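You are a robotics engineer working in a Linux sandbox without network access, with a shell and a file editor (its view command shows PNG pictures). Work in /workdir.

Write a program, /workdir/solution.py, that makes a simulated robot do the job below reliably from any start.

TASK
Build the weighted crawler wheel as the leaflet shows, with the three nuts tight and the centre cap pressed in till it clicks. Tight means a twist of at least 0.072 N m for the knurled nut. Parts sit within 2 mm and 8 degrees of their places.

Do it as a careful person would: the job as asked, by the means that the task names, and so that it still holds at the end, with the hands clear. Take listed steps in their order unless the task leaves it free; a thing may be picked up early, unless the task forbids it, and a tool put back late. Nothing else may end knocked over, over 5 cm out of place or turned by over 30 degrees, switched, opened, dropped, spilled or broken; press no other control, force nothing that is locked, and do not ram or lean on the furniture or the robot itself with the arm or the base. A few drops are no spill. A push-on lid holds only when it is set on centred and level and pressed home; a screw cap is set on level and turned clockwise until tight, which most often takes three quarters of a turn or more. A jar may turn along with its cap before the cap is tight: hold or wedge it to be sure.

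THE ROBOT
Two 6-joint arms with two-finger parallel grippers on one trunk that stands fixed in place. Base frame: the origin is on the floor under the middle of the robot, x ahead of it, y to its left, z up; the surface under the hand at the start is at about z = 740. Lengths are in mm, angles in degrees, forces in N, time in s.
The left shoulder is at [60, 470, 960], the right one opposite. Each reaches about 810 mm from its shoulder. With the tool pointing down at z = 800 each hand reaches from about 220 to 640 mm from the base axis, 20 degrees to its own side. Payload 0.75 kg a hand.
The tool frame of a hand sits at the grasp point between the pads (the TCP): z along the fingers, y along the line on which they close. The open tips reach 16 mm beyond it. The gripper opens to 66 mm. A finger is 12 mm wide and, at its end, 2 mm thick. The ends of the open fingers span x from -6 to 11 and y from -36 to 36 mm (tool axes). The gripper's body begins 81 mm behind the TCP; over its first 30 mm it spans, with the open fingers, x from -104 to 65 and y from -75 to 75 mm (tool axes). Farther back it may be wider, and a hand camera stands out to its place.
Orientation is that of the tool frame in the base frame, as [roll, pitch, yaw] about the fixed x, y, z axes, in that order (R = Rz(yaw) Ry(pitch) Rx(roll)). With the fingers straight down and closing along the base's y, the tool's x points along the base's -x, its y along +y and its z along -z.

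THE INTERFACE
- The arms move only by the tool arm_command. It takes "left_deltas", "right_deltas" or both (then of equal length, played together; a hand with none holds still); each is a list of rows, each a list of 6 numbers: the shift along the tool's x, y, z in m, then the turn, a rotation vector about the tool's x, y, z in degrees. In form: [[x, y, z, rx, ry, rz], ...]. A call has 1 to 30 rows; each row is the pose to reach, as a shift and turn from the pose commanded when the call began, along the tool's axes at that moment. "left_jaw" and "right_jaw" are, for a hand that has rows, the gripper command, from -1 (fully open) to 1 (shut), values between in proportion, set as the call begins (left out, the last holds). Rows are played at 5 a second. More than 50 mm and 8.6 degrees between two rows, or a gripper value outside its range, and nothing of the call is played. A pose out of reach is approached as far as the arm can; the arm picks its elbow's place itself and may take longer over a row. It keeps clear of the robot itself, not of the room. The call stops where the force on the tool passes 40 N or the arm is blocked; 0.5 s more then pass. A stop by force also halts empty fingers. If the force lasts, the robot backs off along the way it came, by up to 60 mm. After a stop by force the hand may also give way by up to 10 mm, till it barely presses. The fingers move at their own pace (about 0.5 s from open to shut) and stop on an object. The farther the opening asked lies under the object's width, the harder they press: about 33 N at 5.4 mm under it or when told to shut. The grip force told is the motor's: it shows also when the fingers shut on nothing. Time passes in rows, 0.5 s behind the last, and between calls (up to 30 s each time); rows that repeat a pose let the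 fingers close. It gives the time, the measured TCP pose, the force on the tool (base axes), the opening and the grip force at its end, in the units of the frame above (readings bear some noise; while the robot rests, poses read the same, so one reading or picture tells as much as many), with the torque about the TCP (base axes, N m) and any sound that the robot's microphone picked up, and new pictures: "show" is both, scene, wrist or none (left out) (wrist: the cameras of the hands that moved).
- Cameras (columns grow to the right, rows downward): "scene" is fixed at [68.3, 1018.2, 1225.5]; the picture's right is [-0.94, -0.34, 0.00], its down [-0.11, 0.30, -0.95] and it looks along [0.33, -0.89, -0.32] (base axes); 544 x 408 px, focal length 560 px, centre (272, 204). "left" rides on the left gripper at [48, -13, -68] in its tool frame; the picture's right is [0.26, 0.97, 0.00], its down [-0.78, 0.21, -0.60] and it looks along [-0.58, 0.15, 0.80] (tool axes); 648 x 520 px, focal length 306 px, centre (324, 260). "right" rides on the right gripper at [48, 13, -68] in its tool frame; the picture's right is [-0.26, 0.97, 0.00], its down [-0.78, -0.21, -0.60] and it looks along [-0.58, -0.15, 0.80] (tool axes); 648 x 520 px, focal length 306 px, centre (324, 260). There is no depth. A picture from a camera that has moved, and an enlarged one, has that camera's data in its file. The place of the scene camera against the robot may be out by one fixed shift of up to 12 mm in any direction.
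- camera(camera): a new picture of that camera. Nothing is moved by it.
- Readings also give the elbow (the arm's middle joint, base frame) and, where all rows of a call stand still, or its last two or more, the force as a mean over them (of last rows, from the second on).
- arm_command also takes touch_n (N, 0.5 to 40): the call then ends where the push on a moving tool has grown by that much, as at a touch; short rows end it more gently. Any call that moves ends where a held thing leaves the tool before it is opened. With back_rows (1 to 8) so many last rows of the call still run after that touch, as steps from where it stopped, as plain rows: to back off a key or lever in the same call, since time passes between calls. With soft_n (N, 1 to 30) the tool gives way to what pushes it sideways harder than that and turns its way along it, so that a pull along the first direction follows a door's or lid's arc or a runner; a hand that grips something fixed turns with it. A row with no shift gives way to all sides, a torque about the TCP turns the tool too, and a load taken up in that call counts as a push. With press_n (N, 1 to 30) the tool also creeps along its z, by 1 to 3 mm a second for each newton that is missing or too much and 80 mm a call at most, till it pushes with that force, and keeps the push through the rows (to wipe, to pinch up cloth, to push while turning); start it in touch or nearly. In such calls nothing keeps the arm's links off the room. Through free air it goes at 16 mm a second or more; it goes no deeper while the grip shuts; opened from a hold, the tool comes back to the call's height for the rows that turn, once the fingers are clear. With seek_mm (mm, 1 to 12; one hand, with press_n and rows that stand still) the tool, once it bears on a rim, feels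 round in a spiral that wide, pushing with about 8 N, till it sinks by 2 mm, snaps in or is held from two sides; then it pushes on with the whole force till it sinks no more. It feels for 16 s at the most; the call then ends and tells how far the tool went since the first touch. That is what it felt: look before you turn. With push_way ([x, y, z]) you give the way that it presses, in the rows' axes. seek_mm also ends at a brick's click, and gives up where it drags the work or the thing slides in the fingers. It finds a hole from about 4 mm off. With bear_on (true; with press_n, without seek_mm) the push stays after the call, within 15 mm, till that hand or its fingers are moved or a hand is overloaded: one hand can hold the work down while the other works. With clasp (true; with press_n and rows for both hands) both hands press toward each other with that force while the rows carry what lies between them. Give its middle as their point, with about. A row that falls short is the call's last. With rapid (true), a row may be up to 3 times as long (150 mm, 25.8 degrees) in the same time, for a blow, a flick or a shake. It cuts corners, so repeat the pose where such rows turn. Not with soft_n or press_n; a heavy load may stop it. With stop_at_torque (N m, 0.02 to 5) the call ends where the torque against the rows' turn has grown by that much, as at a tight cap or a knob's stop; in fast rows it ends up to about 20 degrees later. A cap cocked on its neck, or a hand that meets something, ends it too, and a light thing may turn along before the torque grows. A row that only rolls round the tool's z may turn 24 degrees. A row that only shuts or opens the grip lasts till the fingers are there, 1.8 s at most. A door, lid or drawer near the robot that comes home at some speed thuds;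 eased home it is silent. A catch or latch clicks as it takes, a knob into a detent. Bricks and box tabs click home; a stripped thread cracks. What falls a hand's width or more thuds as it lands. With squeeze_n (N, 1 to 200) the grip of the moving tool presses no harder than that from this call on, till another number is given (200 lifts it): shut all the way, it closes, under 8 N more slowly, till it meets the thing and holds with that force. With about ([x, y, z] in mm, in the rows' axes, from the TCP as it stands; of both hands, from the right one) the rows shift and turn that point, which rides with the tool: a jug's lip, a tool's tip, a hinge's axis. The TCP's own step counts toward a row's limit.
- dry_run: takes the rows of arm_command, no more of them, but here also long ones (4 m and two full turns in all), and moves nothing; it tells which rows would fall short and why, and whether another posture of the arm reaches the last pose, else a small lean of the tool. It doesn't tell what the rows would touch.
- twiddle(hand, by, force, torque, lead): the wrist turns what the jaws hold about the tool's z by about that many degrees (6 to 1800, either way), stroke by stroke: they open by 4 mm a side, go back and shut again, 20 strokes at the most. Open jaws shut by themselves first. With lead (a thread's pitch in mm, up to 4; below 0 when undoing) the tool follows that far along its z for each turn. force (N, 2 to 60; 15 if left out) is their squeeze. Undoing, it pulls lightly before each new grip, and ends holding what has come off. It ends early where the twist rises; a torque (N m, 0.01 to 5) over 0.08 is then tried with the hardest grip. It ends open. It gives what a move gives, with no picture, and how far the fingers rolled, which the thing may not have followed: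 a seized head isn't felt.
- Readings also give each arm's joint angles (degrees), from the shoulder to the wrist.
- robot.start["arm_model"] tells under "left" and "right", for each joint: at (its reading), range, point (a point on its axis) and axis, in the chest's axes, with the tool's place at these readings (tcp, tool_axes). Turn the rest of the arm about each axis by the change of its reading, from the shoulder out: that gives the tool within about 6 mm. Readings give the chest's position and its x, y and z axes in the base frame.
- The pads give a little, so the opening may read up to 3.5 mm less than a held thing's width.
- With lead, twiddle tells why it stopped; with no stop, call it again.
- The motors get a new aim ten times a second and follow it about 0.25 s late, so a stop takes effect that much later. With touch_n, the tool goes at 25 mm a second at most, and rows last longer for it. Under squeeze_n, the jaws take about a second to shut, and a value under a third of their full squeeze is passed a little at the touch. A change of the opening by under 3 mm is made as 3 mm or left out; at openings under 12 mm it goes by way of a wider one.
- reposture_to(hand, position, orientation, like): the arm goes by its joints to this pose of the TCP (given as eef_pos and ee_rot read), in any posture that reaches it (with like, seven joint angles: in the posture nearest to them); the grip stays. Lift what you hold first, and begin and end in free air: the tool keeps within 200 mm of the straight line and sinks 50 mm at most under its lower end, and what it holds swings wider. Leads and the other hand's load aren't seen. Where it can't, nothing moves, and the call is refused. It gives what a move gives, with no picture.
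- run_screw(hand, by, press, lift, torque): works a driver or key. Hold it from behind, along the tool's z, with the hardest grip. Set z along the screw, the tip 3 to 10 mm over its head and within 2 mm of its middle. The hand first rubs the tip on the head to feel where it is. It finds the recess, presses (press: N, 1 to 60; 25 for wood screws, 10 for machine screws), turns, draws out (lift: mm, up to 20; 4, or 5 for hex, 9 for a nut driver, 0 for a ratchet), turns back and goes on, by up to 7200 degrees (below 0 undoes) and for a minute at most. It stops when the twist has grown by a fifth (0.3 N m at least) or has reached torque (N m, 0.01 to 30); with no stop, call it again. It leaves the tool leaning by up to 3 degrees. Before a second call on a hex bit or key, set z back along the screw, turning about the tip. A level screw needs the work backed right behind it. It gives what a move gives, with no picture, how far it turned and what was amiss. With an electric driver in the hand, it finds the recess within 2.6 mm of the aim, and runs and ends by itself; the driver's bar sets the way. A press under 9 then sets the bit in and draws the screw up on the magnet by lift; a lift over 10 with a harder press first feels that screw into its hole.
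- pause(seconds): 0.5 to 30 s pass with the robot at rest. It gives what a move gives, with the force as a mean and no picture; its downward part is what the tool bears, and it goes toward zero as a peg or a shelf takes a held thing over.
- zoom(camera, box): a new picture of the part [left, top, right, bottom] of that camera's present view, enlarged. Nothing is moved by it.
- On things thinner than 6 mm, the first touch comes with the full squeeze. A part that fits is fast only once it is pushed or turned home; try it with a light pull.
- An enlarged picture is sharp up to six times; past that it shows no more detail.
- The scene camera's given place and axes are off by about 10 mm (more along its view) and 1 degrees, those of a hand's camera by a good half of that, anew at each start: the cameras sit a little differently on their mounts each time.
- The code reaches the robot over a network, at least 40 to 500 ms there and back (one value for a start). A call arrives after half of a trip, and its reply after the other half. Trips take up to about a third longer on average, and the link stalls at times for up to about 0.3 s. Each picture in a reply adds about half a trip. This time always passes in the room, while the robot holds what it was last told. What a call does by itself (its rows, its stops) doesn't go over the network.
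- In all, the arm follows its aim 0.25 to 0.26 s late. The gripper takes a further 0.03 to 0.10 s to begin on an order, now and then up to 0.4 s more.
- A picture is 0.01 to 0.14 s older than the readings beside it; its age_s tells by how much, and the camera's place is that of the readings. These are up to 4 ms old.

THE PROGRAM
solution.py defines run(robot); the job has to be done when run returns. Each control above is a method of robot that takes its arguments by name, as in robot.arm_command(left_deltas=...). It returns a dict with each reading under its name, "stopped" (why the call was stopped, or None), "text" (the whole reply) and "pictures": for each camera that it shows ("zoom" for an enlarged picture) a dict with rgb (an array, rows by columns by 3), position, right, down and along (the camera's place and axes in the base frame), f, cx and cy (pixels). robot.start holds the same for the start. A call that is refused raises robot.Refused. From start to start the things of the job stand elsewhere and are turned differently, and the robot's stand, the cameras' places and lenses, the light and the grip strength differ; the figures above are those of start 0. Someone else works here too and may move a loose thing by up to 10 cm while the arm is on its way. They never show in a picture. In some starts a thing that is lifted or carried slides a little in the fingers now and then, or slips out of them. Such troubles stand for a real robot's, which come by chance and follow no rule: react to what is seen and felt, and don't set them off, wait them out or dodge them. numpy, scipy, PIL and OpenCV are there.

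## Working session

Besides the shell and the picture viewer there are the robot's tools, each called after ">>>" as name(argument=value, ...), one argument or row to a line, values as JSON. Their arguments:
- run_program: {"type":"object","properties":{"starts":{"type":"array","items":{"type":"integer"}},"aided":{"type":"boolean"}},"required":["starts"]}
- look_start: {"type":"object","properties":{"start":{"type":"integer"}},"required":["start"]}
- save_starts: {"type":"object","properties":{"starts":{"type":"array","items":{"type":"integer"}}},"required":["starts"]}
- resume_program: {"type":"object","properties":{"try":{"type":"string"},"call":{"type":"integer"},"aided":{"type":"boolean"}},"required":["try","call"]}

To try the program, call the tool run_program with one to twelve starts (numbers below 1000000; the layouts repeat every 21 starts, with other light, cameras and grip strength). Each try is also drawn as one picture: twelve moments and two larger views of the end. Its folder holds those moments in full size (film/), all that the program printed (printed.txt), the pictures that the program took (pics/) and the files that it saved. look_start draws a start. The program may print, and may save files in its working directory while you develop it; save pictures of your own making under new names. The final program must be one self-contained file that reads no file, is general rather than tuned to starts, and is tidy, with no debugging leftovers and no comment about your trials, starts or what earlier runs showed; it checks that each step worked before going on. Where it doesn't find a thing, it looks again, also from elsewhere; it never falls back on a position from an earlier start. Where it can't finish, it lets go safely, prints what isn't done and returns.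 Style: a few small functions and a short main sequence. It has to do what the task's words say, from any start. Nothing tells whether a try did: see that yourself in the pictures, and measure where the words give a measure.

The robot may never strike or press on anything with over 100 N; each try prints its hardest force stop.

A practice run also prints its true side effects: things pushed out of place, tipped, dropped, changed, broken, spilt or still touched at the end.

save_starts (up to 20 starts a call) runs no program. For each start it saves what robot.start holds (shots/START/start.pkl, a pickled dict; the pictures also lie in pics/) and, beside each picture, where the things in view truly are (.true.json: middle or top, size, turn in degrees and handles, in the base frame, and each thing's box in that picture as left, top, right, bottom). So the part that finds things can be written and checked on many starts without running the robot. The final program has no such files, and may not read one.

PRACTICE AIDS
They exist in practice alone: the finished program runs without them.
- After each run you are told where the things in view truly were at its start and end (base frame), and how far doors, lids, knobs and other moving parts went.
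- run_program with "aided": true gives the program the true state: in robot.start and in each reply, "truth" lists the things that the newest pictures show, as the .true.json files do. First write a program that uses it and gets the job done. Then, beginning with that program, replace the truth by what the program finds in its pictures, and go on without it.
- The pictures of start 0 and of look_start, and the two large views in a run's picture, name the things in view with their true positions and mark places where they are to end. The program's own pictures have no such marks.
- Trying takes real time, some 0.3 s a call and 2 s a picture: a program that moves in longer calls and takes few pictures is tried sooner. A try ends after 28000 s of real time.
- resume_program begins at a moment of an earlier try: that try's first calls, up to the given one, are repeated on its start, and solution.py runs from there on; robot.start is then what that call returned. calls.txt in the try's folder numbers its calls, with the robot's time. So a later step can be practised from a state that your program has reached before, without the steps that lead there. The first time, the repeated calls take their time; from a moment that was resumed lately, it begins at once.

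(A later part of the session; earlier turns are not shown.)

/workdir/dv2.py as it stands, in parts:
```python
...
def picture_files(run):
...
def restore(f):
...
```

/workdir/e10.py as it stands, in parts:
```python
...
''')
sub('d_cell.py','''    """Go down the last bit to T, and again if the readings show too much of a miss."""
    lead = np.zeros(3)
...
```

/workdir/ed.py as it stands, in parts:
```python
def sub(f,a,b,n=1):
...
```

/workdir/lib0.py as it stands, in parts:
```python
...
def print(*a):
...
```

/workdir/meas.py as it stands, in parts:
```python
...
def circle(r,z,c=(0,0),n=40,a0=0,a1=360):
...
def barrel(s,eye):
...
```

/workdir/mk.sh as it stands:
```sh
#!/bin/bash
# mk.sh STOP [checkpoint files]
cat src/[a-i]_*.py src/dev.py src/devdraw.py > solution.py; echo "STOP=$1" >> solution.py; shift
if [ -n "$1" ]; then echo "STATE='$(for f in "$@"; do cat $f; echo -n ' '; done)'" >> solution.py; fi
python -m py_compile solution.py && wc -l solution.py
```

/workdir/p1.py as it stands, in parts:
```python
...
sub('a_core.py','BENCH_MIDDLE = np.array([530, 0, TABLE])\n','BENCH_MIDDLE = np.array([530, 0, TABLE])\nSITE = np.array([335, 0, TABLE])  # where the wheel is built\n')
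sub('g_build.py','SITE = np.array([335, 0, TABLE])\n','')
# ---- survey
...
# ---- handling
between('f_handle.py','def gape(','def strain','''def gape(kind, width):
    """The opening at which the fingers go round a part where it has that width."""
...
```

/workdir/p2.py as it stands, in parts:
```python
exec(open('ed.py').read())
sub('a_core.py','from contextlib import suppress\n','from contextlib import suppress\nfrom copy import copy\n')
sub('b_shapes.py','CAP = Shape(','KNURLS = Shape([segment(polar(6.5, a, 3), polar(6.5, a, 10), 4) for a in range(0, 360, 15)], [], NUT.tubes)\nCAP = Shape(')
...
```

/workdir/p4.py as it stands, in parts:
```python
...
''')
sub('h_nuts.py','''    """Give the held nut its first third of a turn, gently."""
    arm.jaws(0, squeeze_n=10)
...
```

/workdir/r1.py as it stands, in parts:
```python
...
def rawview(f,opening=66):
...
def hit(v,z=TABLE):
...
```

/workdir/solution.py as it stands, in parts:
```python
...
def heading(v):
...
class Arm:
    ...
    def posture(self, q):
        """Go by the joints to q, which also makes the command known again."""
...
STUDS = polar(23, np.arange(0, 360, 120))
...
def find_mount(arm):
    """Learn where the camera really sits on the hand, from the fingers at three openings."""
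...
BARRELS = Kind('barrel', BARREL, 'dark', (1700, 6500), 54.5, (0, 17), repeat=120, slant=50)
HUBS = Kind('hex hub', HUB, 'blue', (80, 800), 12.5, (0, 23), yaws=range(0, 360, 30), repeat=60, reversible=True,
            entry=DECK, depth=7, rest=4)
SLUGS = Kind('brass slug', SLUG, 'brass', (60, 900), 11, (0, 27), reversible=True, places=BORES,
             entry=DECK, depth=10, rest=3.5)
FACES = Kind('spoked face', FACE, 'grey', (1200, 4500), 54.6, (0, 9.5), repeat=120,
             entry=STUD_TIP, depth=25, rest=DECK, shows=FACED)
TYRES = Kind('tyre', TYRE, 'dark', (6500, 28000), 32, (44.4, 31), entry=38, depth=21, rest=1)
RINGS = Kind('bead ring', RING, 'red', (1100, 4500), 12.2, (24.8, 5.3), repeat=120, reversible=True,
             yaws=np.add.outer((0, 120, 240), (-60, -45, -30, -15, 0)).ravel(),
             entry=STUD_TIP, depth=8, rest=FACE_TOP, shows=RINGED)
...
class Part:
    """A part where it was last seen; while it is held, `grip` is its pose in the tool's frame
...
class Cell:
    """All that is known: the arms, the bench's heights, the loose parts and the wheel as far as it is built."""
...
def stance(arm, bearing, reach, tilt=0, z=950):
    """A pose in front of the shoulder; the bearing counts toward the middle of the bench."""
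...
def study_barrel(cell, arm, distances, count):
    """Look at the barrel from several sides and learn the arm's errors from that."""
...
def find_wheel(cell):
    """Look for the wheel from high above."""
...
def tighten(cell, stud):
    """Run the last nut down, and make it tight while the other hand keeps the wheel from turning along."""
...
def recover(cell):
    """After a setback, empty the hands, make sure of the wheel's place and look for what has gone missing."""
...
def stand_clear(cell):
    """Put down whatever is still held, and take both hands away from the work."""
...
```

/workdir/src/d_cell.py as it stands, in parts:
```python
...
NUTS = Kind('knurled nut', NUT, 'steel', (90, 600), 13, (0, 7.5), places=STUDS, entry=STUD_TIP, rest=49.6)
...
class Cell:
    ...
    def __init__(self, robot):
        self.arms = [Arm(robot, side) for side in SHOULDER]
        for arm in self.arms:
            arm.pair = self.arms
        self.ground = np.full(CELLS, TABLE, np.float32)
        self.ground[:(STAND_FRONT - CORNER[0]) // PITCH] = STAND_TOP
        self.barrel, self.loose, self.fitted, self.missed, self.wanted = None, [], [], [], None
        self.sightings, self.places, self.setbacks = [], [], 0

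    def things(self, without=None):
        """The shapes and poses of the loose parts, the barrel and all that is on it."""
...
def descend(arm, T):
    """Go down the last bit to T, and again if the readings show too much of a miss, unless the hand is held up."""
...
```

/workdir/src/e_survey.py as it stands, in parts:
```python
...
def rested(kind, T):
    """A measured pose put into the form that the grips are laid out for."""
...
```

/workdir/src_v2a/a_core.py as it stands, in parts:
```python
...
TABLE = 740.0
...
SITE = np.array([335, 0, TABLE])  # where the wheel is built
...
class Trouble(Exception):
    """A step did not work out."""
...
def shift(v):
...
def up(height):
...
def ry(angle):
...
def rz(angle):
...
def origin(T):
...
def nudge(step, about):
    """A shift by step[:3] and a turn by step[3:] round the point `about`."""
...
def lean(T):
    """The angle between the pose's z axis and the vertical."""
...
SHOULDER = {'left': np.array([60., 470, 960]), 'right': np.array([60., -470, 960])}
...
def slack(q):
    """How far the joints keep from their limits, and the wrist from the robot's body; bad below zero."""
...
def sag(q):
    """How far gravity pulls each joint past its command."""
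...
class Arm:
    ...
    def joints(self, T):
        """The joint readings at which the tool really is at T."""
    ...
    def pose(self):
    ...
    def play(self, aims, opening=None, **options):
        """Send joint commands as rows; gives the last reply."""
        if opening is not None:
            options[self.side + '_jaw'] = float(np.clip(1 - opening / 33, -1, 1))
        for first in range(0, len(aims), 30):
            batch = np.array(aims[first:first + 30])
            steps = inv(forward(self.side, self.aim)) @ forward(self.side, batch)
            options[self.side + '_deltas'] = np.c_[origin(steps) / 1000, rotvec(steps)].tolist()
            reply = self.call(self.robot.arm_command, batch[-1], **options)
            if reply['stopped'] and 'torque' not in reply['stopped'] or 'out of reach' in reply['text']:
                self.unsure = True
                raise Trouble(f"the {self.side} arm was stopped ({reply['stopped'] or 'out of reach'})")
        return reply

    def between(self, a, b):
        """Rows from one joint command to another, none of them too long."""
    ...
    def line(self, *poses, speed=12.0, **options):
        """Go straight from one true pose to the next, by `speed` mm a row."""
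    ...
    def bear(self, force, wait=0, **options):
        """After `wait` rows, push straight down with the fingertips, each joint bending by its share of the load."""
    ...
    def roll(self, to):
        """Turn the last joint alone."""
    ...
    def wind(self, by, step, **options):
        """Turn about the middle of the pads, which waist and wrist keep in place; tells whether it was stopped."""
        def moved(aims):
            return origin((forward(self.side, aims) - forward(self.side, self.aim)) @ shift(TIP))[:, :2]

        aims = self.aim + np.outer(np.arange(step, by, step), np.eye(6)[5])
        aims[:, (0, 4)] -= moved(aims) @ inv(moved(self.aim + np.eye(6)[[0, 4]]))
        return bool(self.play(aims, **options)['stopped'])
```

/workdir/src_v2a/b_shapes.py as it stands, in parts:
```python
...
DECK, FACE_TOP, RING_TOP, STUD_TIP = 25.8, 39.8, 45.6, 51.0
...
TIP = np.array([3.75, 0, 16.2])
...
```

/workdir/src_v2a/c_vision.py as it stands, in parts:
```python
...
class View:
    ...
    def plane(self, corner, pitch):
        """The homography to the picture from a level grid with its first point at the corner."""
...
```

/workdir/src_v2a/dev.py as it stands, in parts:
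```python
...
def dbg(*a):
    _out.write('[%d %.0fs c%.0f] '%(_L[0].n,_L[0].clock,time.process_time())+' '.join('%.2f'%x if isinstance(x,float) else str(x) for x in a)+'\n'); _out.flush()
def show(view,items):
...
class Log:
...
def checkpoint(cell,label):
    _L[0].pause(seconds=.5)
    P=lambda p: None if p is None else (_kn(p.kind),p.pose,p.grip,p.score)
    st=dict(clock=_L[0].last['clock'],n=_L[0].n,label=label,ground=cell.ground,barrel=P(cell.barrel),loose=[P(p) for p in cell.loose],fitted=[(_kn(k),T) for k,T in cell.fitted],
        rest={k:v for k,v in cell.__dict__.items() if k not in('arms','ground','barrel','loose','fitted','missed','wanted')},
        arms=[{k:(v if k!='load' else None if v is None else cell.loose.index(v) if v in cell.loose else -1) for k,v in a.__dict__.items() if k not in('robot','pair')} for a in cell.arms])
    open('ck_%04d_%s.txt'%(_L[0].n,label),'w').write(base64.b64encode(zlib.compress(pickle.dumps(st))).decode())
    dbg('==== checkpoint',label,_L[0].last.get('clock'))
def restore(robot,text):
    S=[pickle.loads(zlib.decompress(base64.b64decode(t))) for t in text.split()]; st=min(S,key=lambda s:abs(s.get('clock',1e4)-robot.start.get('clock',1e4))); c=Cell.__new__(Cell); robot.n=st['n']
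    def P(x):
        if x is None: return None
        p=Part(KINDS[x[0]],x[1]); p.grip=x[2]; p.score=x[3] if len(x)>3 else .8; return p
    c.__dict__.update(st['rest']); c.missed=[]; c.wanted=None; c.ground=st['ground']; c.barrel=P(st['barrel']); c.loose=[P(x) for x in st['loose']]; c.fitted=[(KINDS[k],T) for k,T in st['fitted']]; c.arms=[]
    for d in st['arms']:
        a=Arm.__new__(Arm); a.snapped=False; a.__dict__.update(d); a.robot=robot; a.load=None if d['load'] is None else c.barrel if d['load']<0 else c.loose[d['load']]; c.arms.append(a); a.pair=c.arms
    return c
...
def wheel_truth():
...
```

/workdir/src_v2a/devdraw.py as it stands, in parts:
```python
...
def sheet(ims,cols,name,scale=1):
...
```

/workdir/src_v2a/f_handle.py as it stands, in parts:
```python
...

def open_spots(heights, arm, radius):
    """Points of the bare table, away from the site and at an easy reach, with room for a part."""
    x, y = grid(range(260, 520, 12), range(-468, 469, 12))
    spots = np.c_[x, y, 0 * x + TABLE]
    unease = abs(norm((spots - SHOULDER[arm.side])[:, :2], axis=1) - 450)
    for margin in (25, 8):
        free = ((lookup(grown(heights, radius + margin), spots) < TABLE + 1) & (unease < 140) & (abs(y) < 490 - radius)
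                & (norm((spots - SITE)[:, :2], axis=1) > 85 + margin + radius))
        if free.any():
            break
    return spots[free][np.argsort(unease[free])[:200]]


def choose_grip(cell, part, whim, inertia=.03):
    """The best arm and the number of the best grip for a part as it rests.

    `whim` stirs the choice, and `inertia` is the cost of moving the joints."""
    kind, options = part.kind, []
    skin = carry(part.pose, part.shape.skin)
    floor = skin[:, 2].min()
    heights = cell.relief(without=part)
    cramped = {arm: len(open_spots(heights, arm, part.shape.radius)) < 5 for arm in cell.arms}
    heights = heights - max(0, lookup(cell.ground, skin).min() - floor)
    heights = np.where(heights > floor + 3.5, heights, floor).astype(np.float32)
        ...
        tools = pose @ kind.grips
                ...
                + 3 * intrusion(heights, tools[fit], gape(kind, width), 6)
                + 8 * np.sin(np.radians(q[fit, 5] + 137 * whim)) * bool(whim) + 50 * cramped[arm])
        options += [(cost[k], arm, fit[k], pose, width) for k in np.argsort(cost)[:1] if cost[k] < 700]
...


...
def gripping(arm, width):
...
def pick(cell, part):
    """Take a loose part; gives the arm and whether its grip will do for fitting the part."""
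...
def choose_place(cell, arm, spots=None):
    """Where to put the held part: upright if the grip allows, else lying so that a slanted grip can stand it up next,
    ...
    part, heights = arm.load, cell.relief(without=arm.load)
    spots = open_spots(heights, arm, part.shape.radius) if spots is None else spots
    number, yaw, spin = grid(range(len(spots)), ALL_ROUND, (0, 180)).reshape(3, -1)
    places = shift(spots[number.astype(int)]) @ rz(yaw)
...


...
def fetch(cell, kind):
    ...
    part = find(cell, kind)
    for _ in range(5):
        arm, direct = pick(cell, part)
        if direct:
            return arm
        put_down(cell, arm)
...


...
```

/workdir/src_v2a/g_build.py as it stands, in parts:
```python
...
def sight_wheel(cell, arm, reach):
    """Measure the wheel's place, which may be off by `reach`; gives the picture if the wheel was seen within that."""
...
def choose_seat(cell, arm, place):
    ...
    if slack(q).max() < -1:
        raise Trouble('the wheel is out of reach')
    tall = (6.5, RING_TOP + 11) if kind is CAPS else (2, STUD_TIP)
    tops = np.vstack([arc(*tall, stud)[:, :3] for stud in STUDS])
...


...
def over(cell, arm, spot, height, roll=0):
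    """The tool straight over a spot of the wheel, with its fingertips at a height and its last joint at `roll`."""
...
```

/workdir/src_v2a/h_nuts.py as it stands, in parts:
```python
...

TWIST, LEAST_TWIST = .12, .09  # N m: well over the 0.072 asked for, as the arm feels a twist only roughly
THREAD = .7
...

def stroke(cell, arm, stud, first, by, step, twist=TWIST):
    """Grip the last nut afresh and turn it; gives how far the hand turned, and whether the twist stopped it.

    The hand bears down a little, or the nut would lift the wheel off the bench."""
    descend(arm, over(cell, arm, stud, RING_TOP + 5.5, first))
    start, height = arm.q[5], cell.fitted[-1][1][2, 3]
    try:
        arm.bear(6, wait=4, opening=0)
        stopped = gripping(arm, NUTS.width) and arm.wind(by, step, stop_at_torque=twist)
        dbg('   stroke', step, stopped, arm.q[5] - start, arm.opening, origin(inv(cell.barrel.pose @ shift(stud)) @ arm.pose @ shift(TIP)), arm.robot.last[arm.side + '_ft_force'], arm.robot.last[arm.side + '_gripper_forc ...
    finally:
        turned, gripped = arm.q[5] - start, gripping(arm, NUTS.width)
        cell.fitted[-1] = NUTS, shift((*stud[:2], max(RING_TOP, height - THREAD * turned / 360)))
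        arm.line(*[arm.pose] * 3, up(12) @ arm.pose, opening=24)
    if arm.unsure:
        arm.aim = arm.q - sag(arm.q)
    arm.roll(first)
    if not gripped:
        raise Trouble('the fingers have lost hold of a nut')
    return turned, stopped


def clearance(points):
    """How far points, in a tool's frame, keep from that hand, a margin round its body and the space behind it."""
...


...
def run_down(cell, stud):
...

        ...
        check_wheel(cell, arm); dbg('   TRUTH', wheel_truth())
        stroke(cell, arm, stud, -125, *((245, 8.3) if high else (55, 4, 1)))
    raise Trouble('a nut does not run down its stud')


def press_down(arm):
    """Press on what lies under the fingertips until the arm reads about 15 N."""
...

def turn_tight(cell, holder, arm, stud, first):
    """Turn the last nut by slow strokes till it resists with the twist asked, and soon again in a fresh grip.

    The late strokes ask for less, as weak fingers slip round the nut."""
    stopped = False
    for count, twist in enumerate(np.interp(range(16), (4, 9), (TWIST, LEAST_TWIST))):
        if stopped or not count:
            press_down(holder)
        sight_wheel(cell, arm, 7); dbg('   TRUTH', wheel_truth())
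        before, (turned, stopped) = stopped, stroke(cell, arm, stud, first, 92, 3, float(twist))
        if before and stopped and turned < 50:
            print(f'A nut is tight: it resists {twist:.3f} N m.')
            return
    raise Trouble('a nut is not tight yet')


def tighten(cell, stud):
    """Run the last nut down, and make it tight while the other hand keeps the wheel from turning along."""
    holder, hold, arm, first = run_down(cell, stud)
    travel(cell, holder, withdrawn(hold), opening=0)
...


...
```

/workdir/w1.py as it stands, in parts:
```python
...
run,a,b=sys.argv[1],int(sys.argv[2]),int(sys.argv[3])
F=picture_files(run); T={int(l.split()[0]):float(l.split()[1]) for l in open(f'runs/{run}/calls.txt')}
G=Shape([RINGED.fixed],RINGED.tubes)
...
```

View /workdir/runs/039_start1030/film.png

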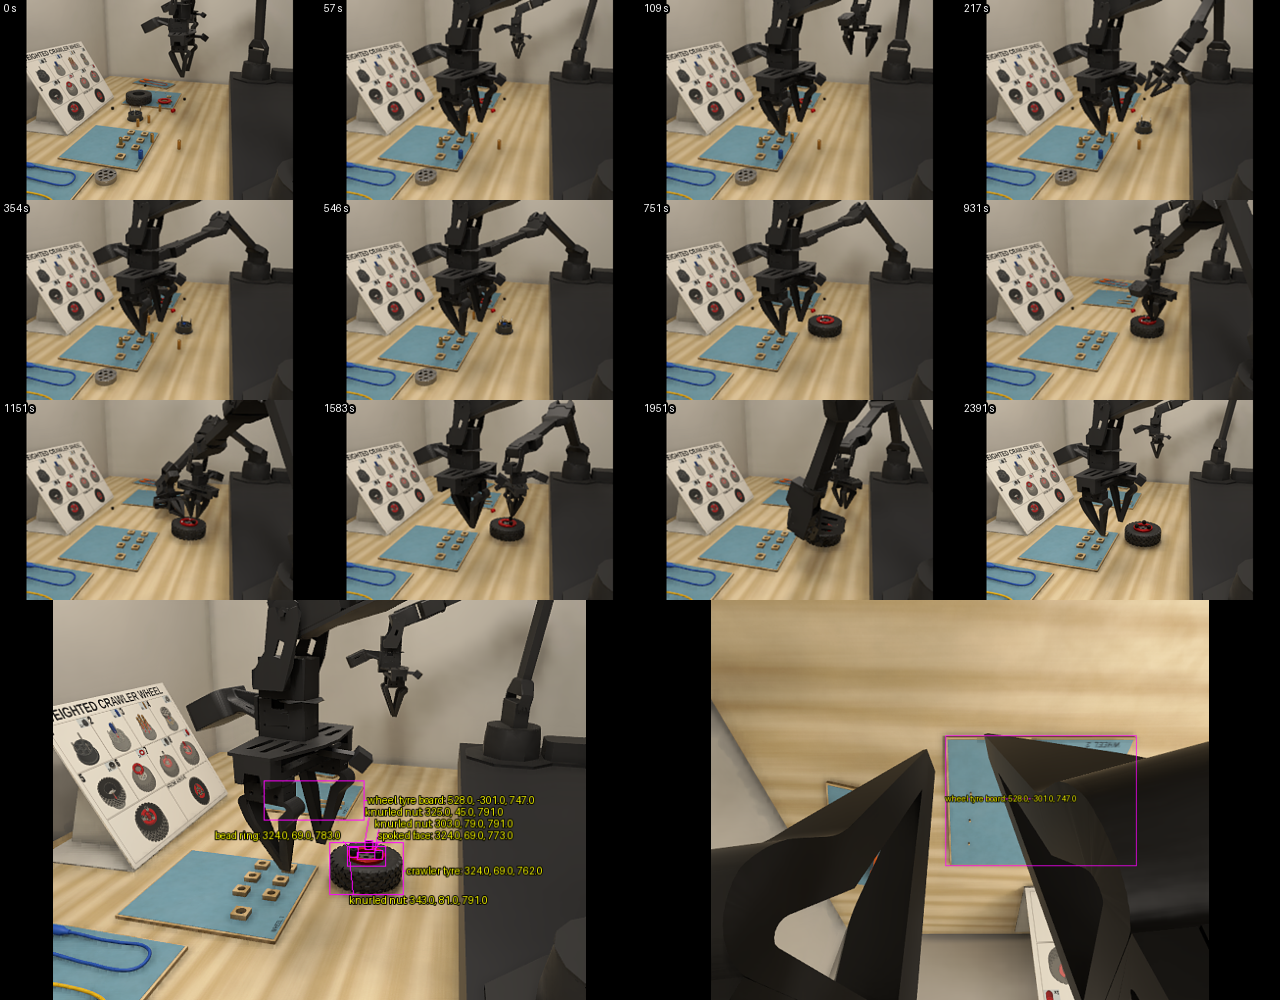

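```bash
cd /workdir; echo 1038; cat w1a.txt | head -60 | awk '{printf "%s | ", $0} NR%2==0{print ""}'; echo; echo 1030; awk '{printf "%s | ", $0} NR%2==0{print ""}' w1b.txt
```

```text
1038
363 780s right roll  -56 s 0.48 [325.  17.] yaw 58 | 374 808s left roll  122 s 0.54 [318.   4.] yaw 58 | 
382 824s right roll  -31 s 0.52 [331.  24.] yaw 57 | 385 834s right roll  -41 s 0.59 [335.   5.] yaw 61 | 
391 853s right roll  -40 s 0.56 [338.   6.] yaw 62 | 398 874s right roll  -40 s 0.55 [339.   8.] yaw 64 | 
404 893s right roll  -40 s 0.55 [340.   8.] yaw 66 | 410 913s right roll  -40 s 0.54 [341.  10.] yaw 69 | 
416 931s right roll  -40 s 0.54 [341.  11.] yaw 69 | 422 950s right roll  -40 s 0.54 [343.  11.] yaw 69 | 
429 971s right roll  -40 s 0.53 [344.  13.] yaw 71 | 441 1017s right roll  -77 s 0.54 [346.  15.] yaw 72 | 
445 1026s right roll  -77 s 0.53 [346.  15.] yaw 72 | 451 1043s right roll  -77 s 0.55 [346.  17.] yaw 72 | 
458 1063s right roll  -77 s 0.54 [347.  18.] yaw 71 | 464 1083s right roll  -77 s 0.54 [348.  19.] yaw 69 | 
476 1124s left roll   47 s 0.55 [325.  23.] yaw 72 | 478 1126s left roll   47 s 0.52 [324.  23.] yaw 72 | 
484 1154s right roll  -76 s 0.52 [345.  19.] yaw 74 | 488 1162s right roll  -76 s 0.52 [345.  18.] yaw 74 | 
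497 1187s right roll  -76 s 0.54 [344.  20.] yaw 74 | 505 1209s right roll  -77 s 0.55 [344.  20.] yaw 73 | 
517 1247s left roll  -50 s 0.60 [323.  22.] yaw 79 | 519 1250s left roll  -49 s 0.56 [322.  22.] yaw 79 | 
525 1275s right roll  -75 s 0.55 [339.  20.] yaw 81 | 528 1281s right roll  -75 s 0.54 [339.  19.] yaw 81 | 
537 1306s right roll  -75 s 0.55 [340.  21.] yaw 81 | 548 1343s left roll  -18 s 0.59 [319.  17.] yaw 81 | 
550 1346s left roll  -18 s 0.55 [318.  18.] yaw 81 | 556 1370s right roll  -75 s 0.56 [337.  14.] yaw 84 | 
560 1379s right roll  -75 s 0.53 [338.  15.] yaw 82 | 569 1403s right roll  -75 s 0.56 [339.  17.] yaw 82 | 
580 1441s left roll   47 s 0.56 [314.  20.] yaw 86 | 582 1443s left roll   47 s 0.53 [314.  20.] yaw 86 | 
588 1470s right roll  -74 s 0.55 [334.  16.] yaw 88 | 592 1479s right roll  -74 s 0.54 [335.  15.] yaw 88 | 
601 1503s right roll  -73 s 0.54 [335.  15.] yaw 88 | 615 1546s left roll  -34 s 0.59 [312.  18.] yaw 95 | 
617 1548s left roll  -34 s 0.55 [311.  18.] yaw 95 | 623 1573s right roll  -72 s 0.52 [330.  16.] yaw 96 | 
626 1579s right roll  -72 s 0.54 [330.  16.] yaw 96 | 635 1602s right roll  -73 s 0.55 [330.  16.] yaw 96 | 
646 1638s left roll  -34 s 0.60 [307.  19.] yaw 101 | 648 1641s left roll  -34 s 0.56 [307.  19.] yaw 101 | 
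654 1666s right roll  -71 s 0.55 [326.  16.] yaw 103 | 658 1674s right roll  -71 s 0.56 [327.  16.] yaw 102 | 
669 1712s left roll   47 s 0.59 [300.  23.] yaw 110 | 671 1715s left roll   47 s 0.55 [300.  23.] yaw 110 | 
673 1718s left roll   -0 s 0.51 [310.  23.] yaw 112 | 679 1743s right roll  -70 s 0.54 [321.  18.] yaw 112 | 
682 1748s right roll  -69 s 0.53 [321.  18.] yaw 112 | 688 1769s right roll  -70 s 0.56 [319.  19.] yaw 112 | 
695 1793s right roll  -69 s 0.56 [317.  22.] yaw 114 | 705 1824s right roll  -69 s 0.57 [315.  23.] yaw 115 | 
716 1859s left roll  -18 s 0.59 [294.  25.] yaw 118 | 718 1862s left roll  -18 s 0.55 [294.  25.] yaw 118 | 
720 1865s left roll   -0 s 0.53 [303.  27.] yaw 120 | 726 1889s right roll  -67 s 0.56 [312.  22.] yaw 120 | 
729 1895s right roll  -68 s 0.54 [314.  23.] yaw 120 | 739 1925s right roll  -69 s 0.54 [313.  23.] yaw 120 | 

1030
368 801s right roll -146 s 0.57 [336.   5.] yaw 61 | 377 820s left roll -135 s 0.53 [330.   0.] yaw 60 | 
434 1007s left roll   55 s 0.41 [325.  18.] yaw 41 | 479 1138s left roll   61 s 0.41 [325.  28.] yaw 90 | 
524 1249s left roll  120 s 0.53 [321.  22.] yaw 26 | 532 1264s left roll -126 s 0.43 [315.  15.] yaw 23 | 
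534 1270s left roll  139 s 0.52 [323.  20.] yaw 20 | 540 1288s right roll -125 s 0.46 [323.  20.] yaw 18 | 
546 1306s right roll -125 s 0.47 [324.  20.] yaw 17 | 552 1324s right roll -125 s 0.48 [324.  21.] yaw 16 | 
558 1342s right roll -125 s 0.47 [324.  21.] yaw 15 | 564 1360s left roll  138 s 0.50 [324.  21.] yaw 14 | 
571 1380s left roll  138 s 0.49 [324.  21.] yaw 14 | 577 1399s left roll  138 s 0.52 [325.  23.] yaw 13 | 
640 1583s right roll -141 s 0.53 [326.  27.] yaw 9 | 
```

```bash
cd /workdir; ls runs/039_start1030/pics | tail -3; cat $(ls runs/039_start1030/pics/*zoom.json | tail -1); cat > w2.py <<'EOF'
exec(open('r1.py').read())
import sys
run,a,b=sys.argv[1],int(sys.argv[2]),int(sys.argv[3])
F=picture_files(run); T={int(l.split()[0]):float(l.split()[1]) for l in open(f'runs/{run}/calls.txt')}
ims=[]
for n,f in F.items():
    if not a<=n<=b or 'zoom' not in f: continue
    v=rawview(f); h=hit(v,TABLE+40)
    if norm(h[:2]-SITE[:2])>130 or v.f/norm(origin(v.camera)-h)>9: continue
    # top view, base axes: x up, y left; 200 mm wide about the site
    H=v.plane(np.array([335-70,-60,TABLE+45.6]),1)
    im=cv2.warpPerspective((255*(v.rgb/255.)**.7).astype(np.uint8)[...,::-1],H[:,(1,0,2)],(170,140),flags=cv2.INTER_LINEAR|cv2.WARP_INVERSE_MAP)[::-1,::-1].copy()
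    cv2.putText(im,'%d %.0fs'%(n,T[n]),(2,12),0,.42,(0,255,0),1); cv2.circle(im,(109,69),2,(0,255,255),-1); ims.append(im)
print(len(ims)); sheet(ims,9,'v/a.png')
EOF
python w2.py 039_start1030 370 830
```

```text
991_zoom.png
995_zoom.json
995_zoom.png
{"position": [460.9, -153.6, 886.5], "right": [-0.8535, -0.5211, 0.0002], "down": [-0.4317, 0.7072, 0.5599], "along": [-0.2919, 0.4778, -0.8286], "f": 1054.7, "cx": 332.3, "cy": 639.8, "age_s": 0.033}64
```

View /workdir/v/a.png

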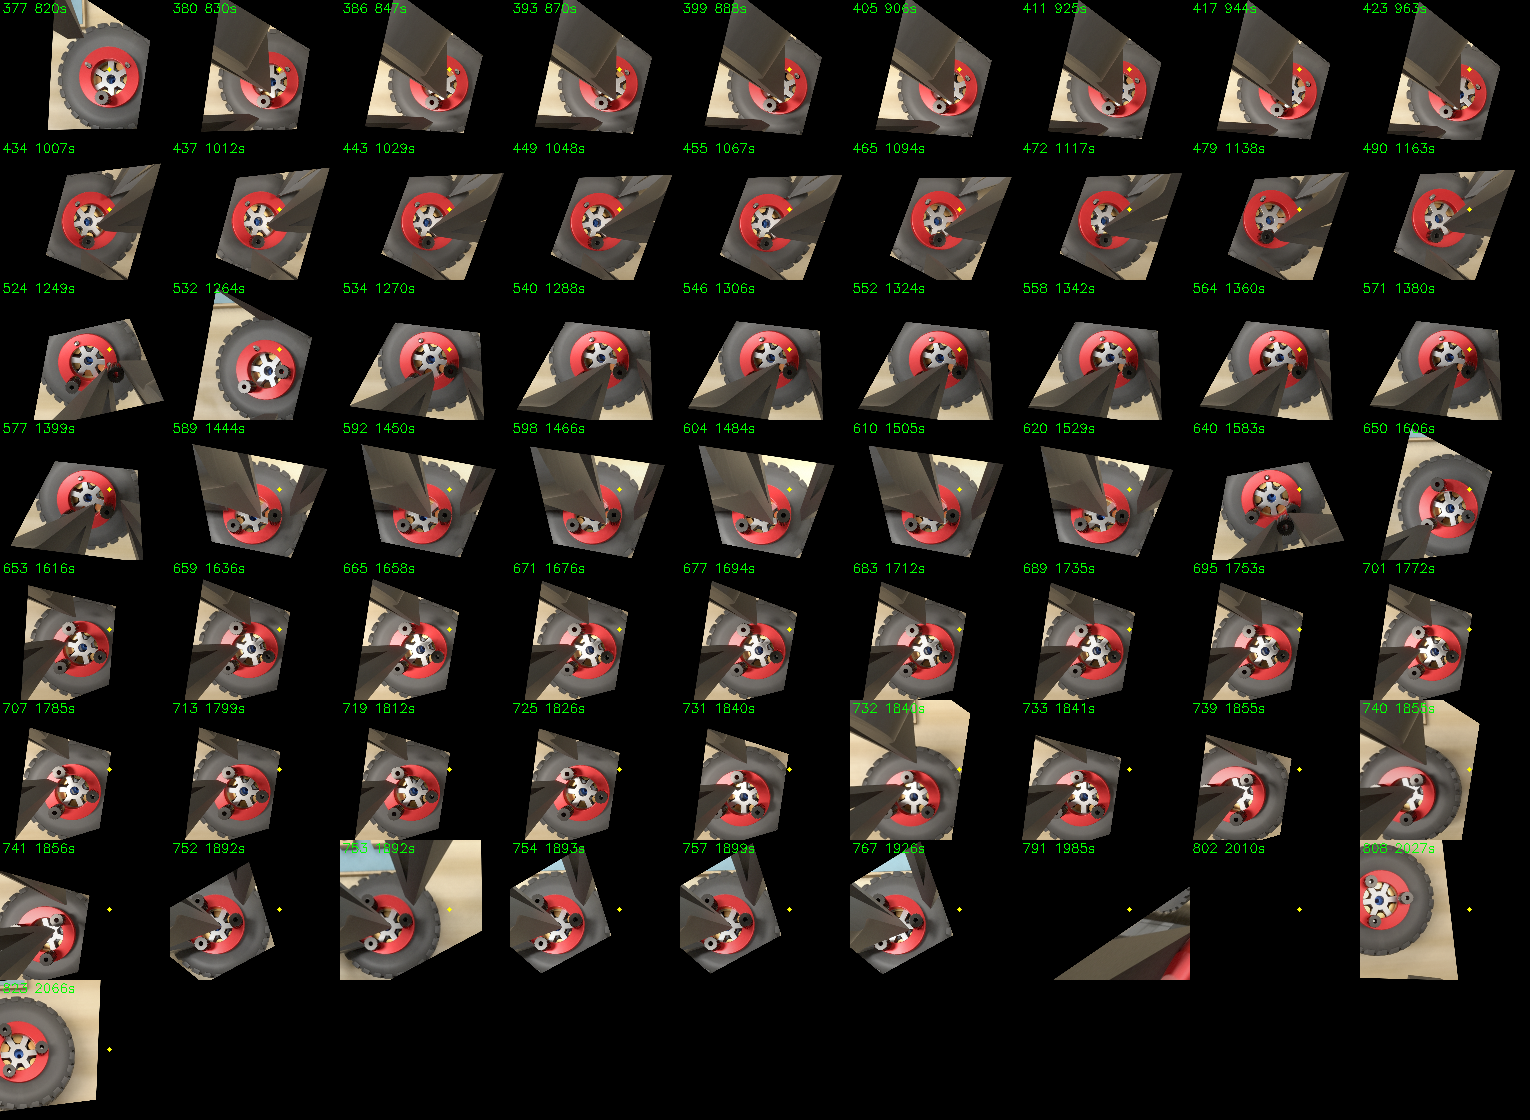

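```bash
cd /workdir; cp -r src src_v2; cat > e11.py <<'EOF'
exec(open('ed.py').read())
# slip tolerance
sub('a_core.py','''        """Send joint commands as rows; gives the last reply."""
''','''        """Send joint commands as rows; gives the last reply. Only a turn against a twist may be stopped."""
        allowed = ('torque', 'left the tool') if 'stop_at_torque' in options else ()
''')
sub('a_core.py','''            if reply['stopped'] and 'torque' not in reply['stopped'] or 'out of reach' in reply['text']:
''','''            if reply['stopped'] and not any(why in reply['stopped'] for why in allowed) or 'out of reach' in reply['text']:
''')
sub('a_core.py','''        """Turn about the middle of the pads, which waist and wrist keep in place; tells whether it was stopped."""''',
'''        """Turn about the middle of the pads, which waist and wrist keep in place; gives why it was stopped, if so."""''')
sub('a_core.py','''        return bool(self.play(aims, **options)['stopped'])''','''        return self.play(aims, **options)['stopped'] or \'\'''')
between('h_nuts.py','def stroke(','def clearance','''def stroke(cell, arm, stud, first, by, step, twist=TWIST):
    """Grip the last nut afresh and turn it; gives how far the hand turned, whether the twist stopped it,
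    and whether the fingers slipped off. The hand bears down a little, or the nut would lift the wheel."""
    descend(arm, over(cell, arm, stud, RING_TOP + 5.5, first))
    start, height = arm.q[5], cell.fitted[-1][1][2, 3]
    try:
        arm.bear(6, wait=4, opening=0)
        if not gripping(arm, NUTS.width):
            raise Trouble('the fingers find no nut on the stud')
        stop = arm.wind(by, step, stop_at_torque=twist)
        dbg('   stroke', step, twist, stop[:60], arm.q[5] - start, arm.opening, origin(inv(cell.barrel.pose @ shift(stud)) @ arm.pose @ shift(TIP)), arm.robot.last[arm.side + '_ft_force'], arm.robot.last[arm.side + '_gripper_force'], arm.robot.last[arm.side + '_moment'])
    finally:
        turned, gripped = arm.q[5] - start, gripping(arm, NUTS.width)
        cell.fitted[-1] = NUTS, shift((*stud[:2], max(RING_TOP, height - THREAD * turned / 360)))
        arm.line(*[arm.pose] * 3, up(12) @ arm.pose, opening=24)
    if arm.unsure:
        arm.aim = arm.q - sag(arm.q)
    arm.roll(first)
    return turned, gripped and 'torque' in stop, not gripped or 'left the tool' in stop


''')
sub('h_nuts.py','''        stroke(cell, arm, stud, -125, *((245, 8.3) if high else (55, 4, 1)))
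''','''        _, _, slipped = stroke(cell, arm, stud, -125, *((245, 8.3) if high else (55, 4, 1)))
        if slipped:
            raise Trouble('the fingers have lost hold of a nut')
''')
between('h_nuts.py','def turn_tight(','def tighten','''def turn_tight(cell, holder, arm, stud, first):
    """Turn the last nut by slow strokes till it resists with the twist asked, and soon again in a fresh grip.

    Late strokes and those after a slip ask for less, as weak fingers slip round the nut before they feel that much."""
    stopped, slipped, slips = False, False, 0
    for count in range(16):
        twist = float(np.interp(count + 2 * slips, (4, 9, 20), TWISTS))
        if stopped or slipped or not count:
            press_down(holder)
        sight_wheel(cell, arm, 7); dbg('   TRUTH', wheel_truth())
        before, (turned, stopped, slipped) = stopped, stroke(cell, arm, stud, first, 92, 3, twist)
        slips += slipped
        if before and stopped and turned < 50:
            print(f'A nut is tight: it resists {twist:.3f} N m.')
            return
    raise Trouble('a nut is not tight yet')


''')
sub('h_nuts.py','''TWIST, LEAST_TWIST = .12, .09  # N m: well over the 0.072 asked for, as the arm feels a twist only roughly''',
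'''TWISTS = .12, .09, .075  # N m: at first well over the 0.072 asked for, as the arm feels a twist only roughly''')
sub('h_nuts.py','twist=TWIST)','twist=TWISTS[0])')
# handover
sub('d_cell.py','''        self.sightings, self.places, self.setbacks = [], [], 0
''','''        self.sightings, self.places, self.setbacks = [], [], 0
        self.short = None  # the arm that has fallen short of the wheel, and hands its parts over
''')
sub('g_build.py','''        raise Trouble('the wheel is out of reach')
''','''        cell.short = arm
        raise Trouble(f'the wheel is beyond the reach of the {arm.side} arm')
''')
sub('f_handle.py','''def open_spots(heights, arm, radius):
    """Points of the bare table, away from the site and at an easy reach, with room for a part."""
''','''def open_spots(heights, arm, radius, handover=False):
    """Points of the bare table, away from the site, with room for a part: at an easy reach, or toward the other arm."""
''')
sub('f_handle.py','''    return spots[free][np.argsort(unease[free])[:200]]
''','''    if handover:
        return spots[free][np.argsort(norm(spots[free] - SHOULDER[arm.side] * (1, -1, 1), axis=1))[:30]]
    return spots[free][np.argsort(unease[free])[:200]]
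''')
sub('f_handle.py','''    cramped = {arm: len(open_spots(heights, arm, part.shape.radius)) < 5 for arm in cell.arms}
''','''    handicap = {arm: 50 * (len(open_spots(heights, arm, part.shape.radius)) < 5) + 150 * (arm is cell.short)
                for arm in cell.arms}
''')
sub('f_handle.py',''' + 50 * cramped[arm])''',''' + handicap[arm])''')
sub('f_handle.py','''    spots = open_spots(heights, arm, part.shape.radius) if spots is None else spots
''','''    spots = open_spots(heights, arm, part.shape.radius, arm is cell.short) if spots is None else spots
''')
sub('f_handle.py','''    for _ in range(5):
        arm, direct = pick(cell, part)
        if direct:
''','''    for _ in range(6):
        arm, direct = pick(cell, part)
        if direct and arm is not cell.short:
''')
EOF
python e11.py; sed -i 's/c.missed=\[\]; c.wanted=None;/c.missed=[]; c.wanted=None; c.short=None;/' dv2.py src/dev.py; sed -i "s/'missed','wanted')/'missed','wanted','short')/" src/dev.py; python fin.py /tmp/x.py; cat q14.py
```

```text
unused top: ['run']
unused in Trouble [] set()
unused in Arm [] set()
unused in Shape [] set()
unused in View [] set()
unused in Kind [] set()
unused in Part [] set()
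unused in Cell [] set()
UNDEFINED line {'speed'}
1744 lines; longest 123 [] functions 171
exec(open('dv2.py').read())
import sys,collections
rng=np.random.default_rng(int(sys.argv[1])); tally=collections.Counter(); t0=time.time()
def play(c,p,log):
    for k in range(5):
        arm,n=choose_grip(c,p,0); tool=p.pose@p.kind.grips[n]; hit=intrusion(c.relief(without=p),tool[None],gape(p.kind,p.width),2)[0]
        log.append('%s t%.0f c%.0f s%.0f i%.0f'%(arm.side[0],lean(tool@ry(180)),p.kind.costs[n],slack(arm.joints(tool)),hit))
        if p.kind.direct[n]: return k+1
        arm.q=arm.joints(tool); p.grip=inv(p.kind.grips[n])@nudge(rng.normal(0,1,6)*(0,0,.7,0,1.5,0),p.shape.middle); arm.load=p
        try: pose=choose_place(c,arm)
        finally: arm.load=None
        arm.q=arm.joints(pose@inv(p.grip)); log.append('-> %s lean %.0f'%(origin(pose)[:2].round(),lean(pose)))
        p.pose=rested(p.kind,shift(rng.normal(0,1.5,3)*(1,1,.5))@pose@rz(0))
    return 9
for ck in sorted(glob.glob('runs/030_*/ck_*_s3.txt')+glob.glob('runs/029_*/ck_*_s3.txt')):
    c=restore(ck); parts=[p for p in c.loose if not (lean(p.pose)<20) or not p.kind.small]
    for p in parts:
        log=[]; keep=p.pose; m=p.middle
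        try: k=play(c,p,log)
        except Trouble as e: k=str(e)[:12]
        p.pose=keep; tally[p.kind.name,k]+=1
        if k not in(1,2,3): print(ck[9:17],p.kind.name,m.round(),k,log)
    if len(sys.argv)>2:
      for trial in range(int(sys.argv[2])):
        kind=[HUBS,SLUGS,NUTS,CAPS][trial%4]; h=c.relief()
        while True:
            m=np.array([rng.uniform(240,720),rng.uniform(-500,500),0]); 
            if lookup(grown(h,22),m)<748 and lookup(grown(h,22),m)==-lookup(grown(-h,22),m): break
        over=kind in(NUTS,CAPS) and rng.random()<.3
        m[2]=lookup(h,m)+(kind.shape.height if over else kind.width)/2
        p=Part(kind,rested(kind,shift(m)@rz(rng.uniform(0,360))@ry(180 if over else 90)@rz(30)@shift(-kind.shape.middle))); c.loose.append(p); log=[]
        try: k=play(c,p,log)
        except Trouble as e: k=str(e)[:12]
        c.loose=[x for x in c.loose if x is not p]; tally['R '+kind.name,k]+=1
        if k not in(1,2,3): print('R',ck[9:17],kind.name,over,m.round(),k,log)
print(sorted(tally.items(),key=str),time.time()-t0)
```

```bash
cd /workdir; cat > e12.py <<'EOF'
exec(open('ed.py').read())
sub('a_core.py','''            if reply['stopped'] and not any(why in reply['stopped'] for why in allowed) or 'out of reach' in reply['text']:
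                self.unsure = True
                raise Trouble(f"the {self.side} arm was stopped ({reply['stopped'] or 'out of reach'})")
''','''            stop = reply['stopped']
            if stop and not any(why in stop for why in allowed) or 'out of reach' in reply['text']:
                self.unsure = True
                raise Trouble(f"the {self.side} arm was stopped ({stop or 'out of reach'})")
''')
EOF
python e12.py; ls runs/035_start130/ck* | tr '\n' ' '; cat > w3.py <<'EOF'
exec(open('dv2.py').read())
import sys,collections
rng=np.random.default_rng(1); tally=collections.Counter()
def play(c,p,log):
    for k in range(6):
        arm,n=choose_grip(c,p,1); tool=p.pose@p.kind.grips[n]
        log.append('%s t%.0f c%.0f s%.0f'%(arm.side[0],lean(tool@ry(180)),p.kind.costs[n],slack(arm.joints(tool))))
        if p.kind.direct[n] and arm is not c.short: return k+1
        arm.q=arm.joints(tool); p.grip=inv(p.kind.grips[n])@nudge(rng.normal(0,1,6)*(0,0,.7,0,1.5,0),p.shape.middle); arm.load=p
        try: pose=choose_place(c,arm)
        finally: arm.load=None
        arm.q=arm.joints(pose@inv(p.grip)); log.append('-> %s lean %.0f'%(origin(pose)[:2].round(),lean(pose)))
        p.pose=rested(p.kind,shift(rng.normal(0,1.5,3)*(1,1,.5))@pose@rz(0))
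    return 9
for i,ck in enumerate(sorted(glob.glob('runs/035_*/ck_*_s10.txt')+glob.glob('runs/035_*/ck_*_s13.txt'))[int(sys.argv[1])::2]):
    c=restore(ck); y=[70,-70,100,-100][i%4]; c.barrel.pose=shift((330,y,TABLE))@rz(60); c.short=c.arms[y>0]
    for p in [p for p in c.loose if p.kind.small or 's10' in ck]:
        log=[]; keep=p.pose; m=p.middle
        try: k=play(c,p,log)
        except Trouble as e: k=str(e)[:12]
        p.pose=keep; tally[p.kind.name,k]+=1
        if k not in(1,2,3,4) or i<1: print(ck[9:17],y,c.short.side,p.kind.name,m.round(),k,log)
print(sorted(tally.items(),key=str))
EOF
python w3.py 0 > w3a.txt & python w3.py 1 > w3b.txt; wait; cut -c1-420 w3a.txt w3b.txt
```

```text
runs/035_start130/ck_0041_s1.txt runs/035_start130/ck_0100_s2.txt runs/035_start130/ck_0141_s3.txt runs/035_start130/ck_0171_s4.txt runs/035_start130/ck_0188_s5.txt runs/035_start130/ck_0206_s6.txt runs/035_start130/ck_0225_s7.txt runs/035_start130/ck_0253_s8.txt runs/035_start130/ck_0271_s9.txt runs/035_start130/ck_0288_s10.txt runs/035_start130/ck_0331_s11.txt runs/035_start130/ck_0452_s12.txt runs/035_start130/ck_0471_s13.txt runs/035_start130/ck_0517_s14.txt runs/035_start130/ck_0715_s15.txt runs/035_start130/ck_0738_s16.txt runs/035_start130/ck_0957_s17.txt runs/035_start130/ck_0992_s18.txt runs/035_start130/ck_1113_s19.txt runs/035_start130/ck_1148_s20.txt start130 70 right tyre [ 585. -239.  765.] 3 ['r t0 c-36 s7', '-> [ 332. -192.] lean 0', 'l t45 c73 s5', '-> [320. 192.] lean 0', 'l t0 c-36 s34']
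start130 70 right knurled nut [649. -81. 751.] 3 ['r t45 c73 s4', '-> [452. -36.] lean 0', 'l t20 c68 s5', '-> [452.  60.] lean 0', 'l t0 c-36 s8']
start130 70 right knurled nut [ 729. -285.  747.] 3 ['r t40 c72 s4', '-> [452. -36.] lean 0', 'l t20 c68 s5', '-> [452.  60.] lean 0', 'l t0 c-36 s9']
start130 70 right bead ring [ 469. -214.  757.] 3 ['r t0 c-36 s22', '-> [ 356. -144.] lean 0', 'l t35 c95 s5', '-> [476.  60.] lean 0', 'l t0 c-36 s7']
start130 70 right centre cap [ 502. -117.  748.] 3 ['r t50 c72 s11', '-> [ 260. -156.] lean 0', 'l t45 c73 s2', '-> [452.  60.] lean 0', 'l t0 c-36 s9']
start130 70 right knurled nut [ 457. -369.  754.] 3 ['r t0 c-36 s33', '-> [ 344. -120.] lean 0', 'l t35 c71 s5', '-> [440.  60.] lean 0', 'l t0 c-36 s10']
start130 70 right spoked face [614. 237. 755.] 2 ['l t10 c66 s5', '-> [488.  72.] lean 0', 'l t0 c-36 s3']
start132 100 right knurled nut [ 321. -259.  744.] 6 ['r t0 c-36 s21', '-> [ 272. -156.] lean 0', 'r t0 c-24 s26', '-> [ 272. -156.] lean 0', 'r t0 c-24 s26', '-> [ 272. -156.] lean 0', 'r t0 c-24 s26', '-> [ 272. -156.] lean 0', 'l t45 c97 s6', '-> [308. 156.] lean 0', 'l t0 c-36 s26']
[(('bead ring', 1), 6), (('bead ring', 3), 5), (('bead ring', 4), 1), (('centre cap', 2), 5), (('centre cap', 3), 5), (('centre cap', 4), 2), (('knurled nut', 1), 12), (('knurled nut', 2), 8), (('knurled nut', 3), 16), (('knurled nut', 6), 1), (('spoked face', 1), 3), (('spoked face', 2), 6), (('spoked face', 3), 3), (('tyre', 1), 6), (('tyre', 3), 6)]
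start130 70 right knurled nut [649. -81. 751.] 3 ['r t45 c73 s4', '-> [260. -96.] lean 0', 'l t20 c68 s5', '-> [452.  48.] lean 0', 'l t0 c-36 s5']
start130 70 right knurled nut [ 729. -285.  747.] 3 ['r t40 c72 s4', '-> [452. -48.] lean 0', 'l t25 c69 s6', '-> [452.  48.] lean 0', 'l t0 c-36 s5']
start130 70 right centre cap [ 502. -117.  748.] 3 ['r t50 c72 s11', '-> [ 260. -156.] lean 0', 'l t45 c73 s2', '-> [452.  36.] lean 0', 'l t0 c-36 s5']
start130 70 right knurled nut [ 457. -369.  754.] 3 ['r t0 c-36 s33', '-> [ 320. -132.] lean 0', 'l t45 c73 s5', '-> [332. 168.] lean 0', 'l t0 c-36 s29']
start144 -70 left knurled nut [387. -65. 745.] the knurled  []
start146 -100 left knurled nut [ 392. -108.  744.] the knurled  []
[(('centre cap', 2), 3), (('centre cap', 3), 7), (('centre cap', 4), 2), (('knurled nut', 'the knurled '), 2), (('knurled nut', 1), 10), (('knurled nut', 2), 8), (('knurled nut', 3), 17)]
```

```bash
cd /workdir; sed -i 's/150 \* (arm is cell.short)/200 * (arm is cell.short)/; s/axis=1))\[:30\]\]/axis=1))[:20]]/' src/f_handle.py
cat > res1.py <<'EOF'

# ---- resume on an assembled wheel (development only)
def rebuild(robot):
    pics={s:robot.camera(camera=s) for s in SHOULDER}; last=robot.pause(seconds=.5)
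    robot.start=dict(last,pictures={s:pics[s]['pictures'][s] for s in SHOULDER})
    cell=Cell(robot); L=[t for r in pics.values() for t in r['truth']]
    b=[t for t in L if t['name']=='wheel barrel'][0]; n=[t for t in L if t['name']=='knurled nut' and t['centre'][2]>785][0]
    dbg('truth',b,n)
    a=heading(np.subtract(n['centre'],b['centre'])); yaw=b['yaw']+120*round((a-b['yaw'])/120)
    cell.barrel=Part(BARRELS,shift((*b['centre'][:2],TABLE))@rz(yaw))
    cell.fitted=[(k,shift(p)@up(k.rest)) for k in (HUBS,SLUGS,FACES,TYRES,RINGS) for p in k.places]+[(NUTS,shift(STUDS[0])@up(RING_TOP+.28))]
    for arm in cell.arms:
        arm.aim=arm.q-sag(arm.q)
        if arm.pose[2,3]<900: arm.line(up(60)@arm.pose)
    if CAL:
        for arm,(e,m,w) in zip(cell.arms,pickle.loads(base64.b64decode(CAL))): arm.error,arm.mount,arm.wood=e,m,w; arm.posture(arm.joints(stance(arm,14,290)))
        cell.sightings=[('left',),('right',)]; find_wheel(cell)
        return cell
    for arm in cell.arms:
        arm.posture(arm.joints(stance(arm,14,290))); dbg('mount',find_mount(arm))
    for arm in cell.arms: study_barrel(cell,arm,(70,100,140),5)
    dbg('yaw',yaw,heading(cell.barrel.pose[:,0]))
    cell.barrel.pose=cell.barrel.pose@rz(120*round(((yaw-heading(cell.barrel.pose[:,0])+180)%360-180)/120))
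    open('cal.txt','w').write(base64.b64encode(pickle.dumps([(a.error,a.mount,a.wood) for a in cell.arms])).decode())
    return cell
CAL=''
def run(robot):
    robot=Log(robot); cell=rebuild(robot)
    for k in range(2):
        try: tighten(cell,STUDS[0]); break
        except Trouble as e: dbg('!!!! TROUBLE',e); print(e); recover(cell)
    find_wheel(cell); dbg('   TRUTH',wheel_truth())
    stand_clear(cell)
EOF
./mk.sh 99; cat res1.py >> solution.py; python -m py_compile solution.py
```

```text
1848 solution.py
```

>>> resume_program(
  try="039_start1038",
  call=435,
  aided=true,
)

```text
start 1038: the program ran to its end; ended at 1354 s after 124 calls; force stops 0; side effects: none; picture: runs/040_start1038/film.png
truly, at the start (base frame, mm): wheel barrel middle [532.0, -68.0, 765.0], turned -89.0 degrees; brass slug middle [504.0, 158.0, 762.0], turned -88.0 degrees; brass slug middle [648.0, -139.0, 755.0], turned 141.0 degrees; brass slug middle [609.0, 79.0, 762.0], turned 155.0 degrees; brass slug middle [386.0, -52.0, 755.0], turned -137.0 degrees; brass slug middle [463.0, -124.0, 755.0], turned -37.0 degrees; brass slug middle [504.0, -133.0, 755.0], turned 117.0 degrees; hex hub middle [527.0, 261.0, 760.0], turned 173.0 degrees; spoked face middle [586.0, 19.0, 751.0], turned 120.0 degrees; crawler tyre middle [566.0, -295.0, 768.0], turned -92.0 degrees; bead ring middle [453.0, -261.0, 757.0], turned -92.0 degrees; knurled nut middle [494.0, -481.0, 752.0], turned -84.0 degrees; knurled nut middle [501.0, -211.0, 752.0], turned -65.0 degrees; knurled nut middle [394.0, -88.0, 745.0], turned -108.0 degrees; centre cap middle [606.0, -160.0, 748.0], turned -168.0 degrees; wheel tyre board middle [519.0, -319.0, 747.0], turned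 -92.0 degrees
truly, at the end (base frame, mm): wheel barrel middle [340.0, 20.0, 765.0], turned -16.0 degrees; brass slug middle [353.0, 32.0, 759.0], turned -104.0 degrees; brass slug middle [328.0, 7.0, 759.0], turned 92.0 degrees; brass slug middle [336.0, 37.0, 759.0], turned -158.0 degrees; brass slug middle [323.0, 24.0, 759.0], turned -124.0 degrees; brass slug middle [357.0, 15.0, 759.0], turned 6.0 degrees; brass slug middle [344.0, 2.0, 759.0], turned 86.0 degrees; hex hub middle [340.0, 20.0, 757.0], turned 164.0 degrees; spoked face middle [340.0, 20.0, 773.0], turned -15.0 degrees; crawler tyre middle [340.0, 20.0, 762.0], turned -60.0 degrees; bead ring middle [340.0, 19.0, 783.0], turned -16.0 degrees; knurled nut middle [494.0, -481.0, 752.0], turned -84.0 degrees; knurled nut middle [501.0, -211.0, 752.0], turned -65.0 degrees; knurled nut middle [347.0, 42.0, 791.0], turned 26.0 degrees; centre cap middle [606.0, -160.0, 748.0], turned -168.0 degrees; wheel tyre board middle [519.0, -319.0, 747.0], turned -92.0 degrees
A nut is tight: it resists 0.090 N m.
```

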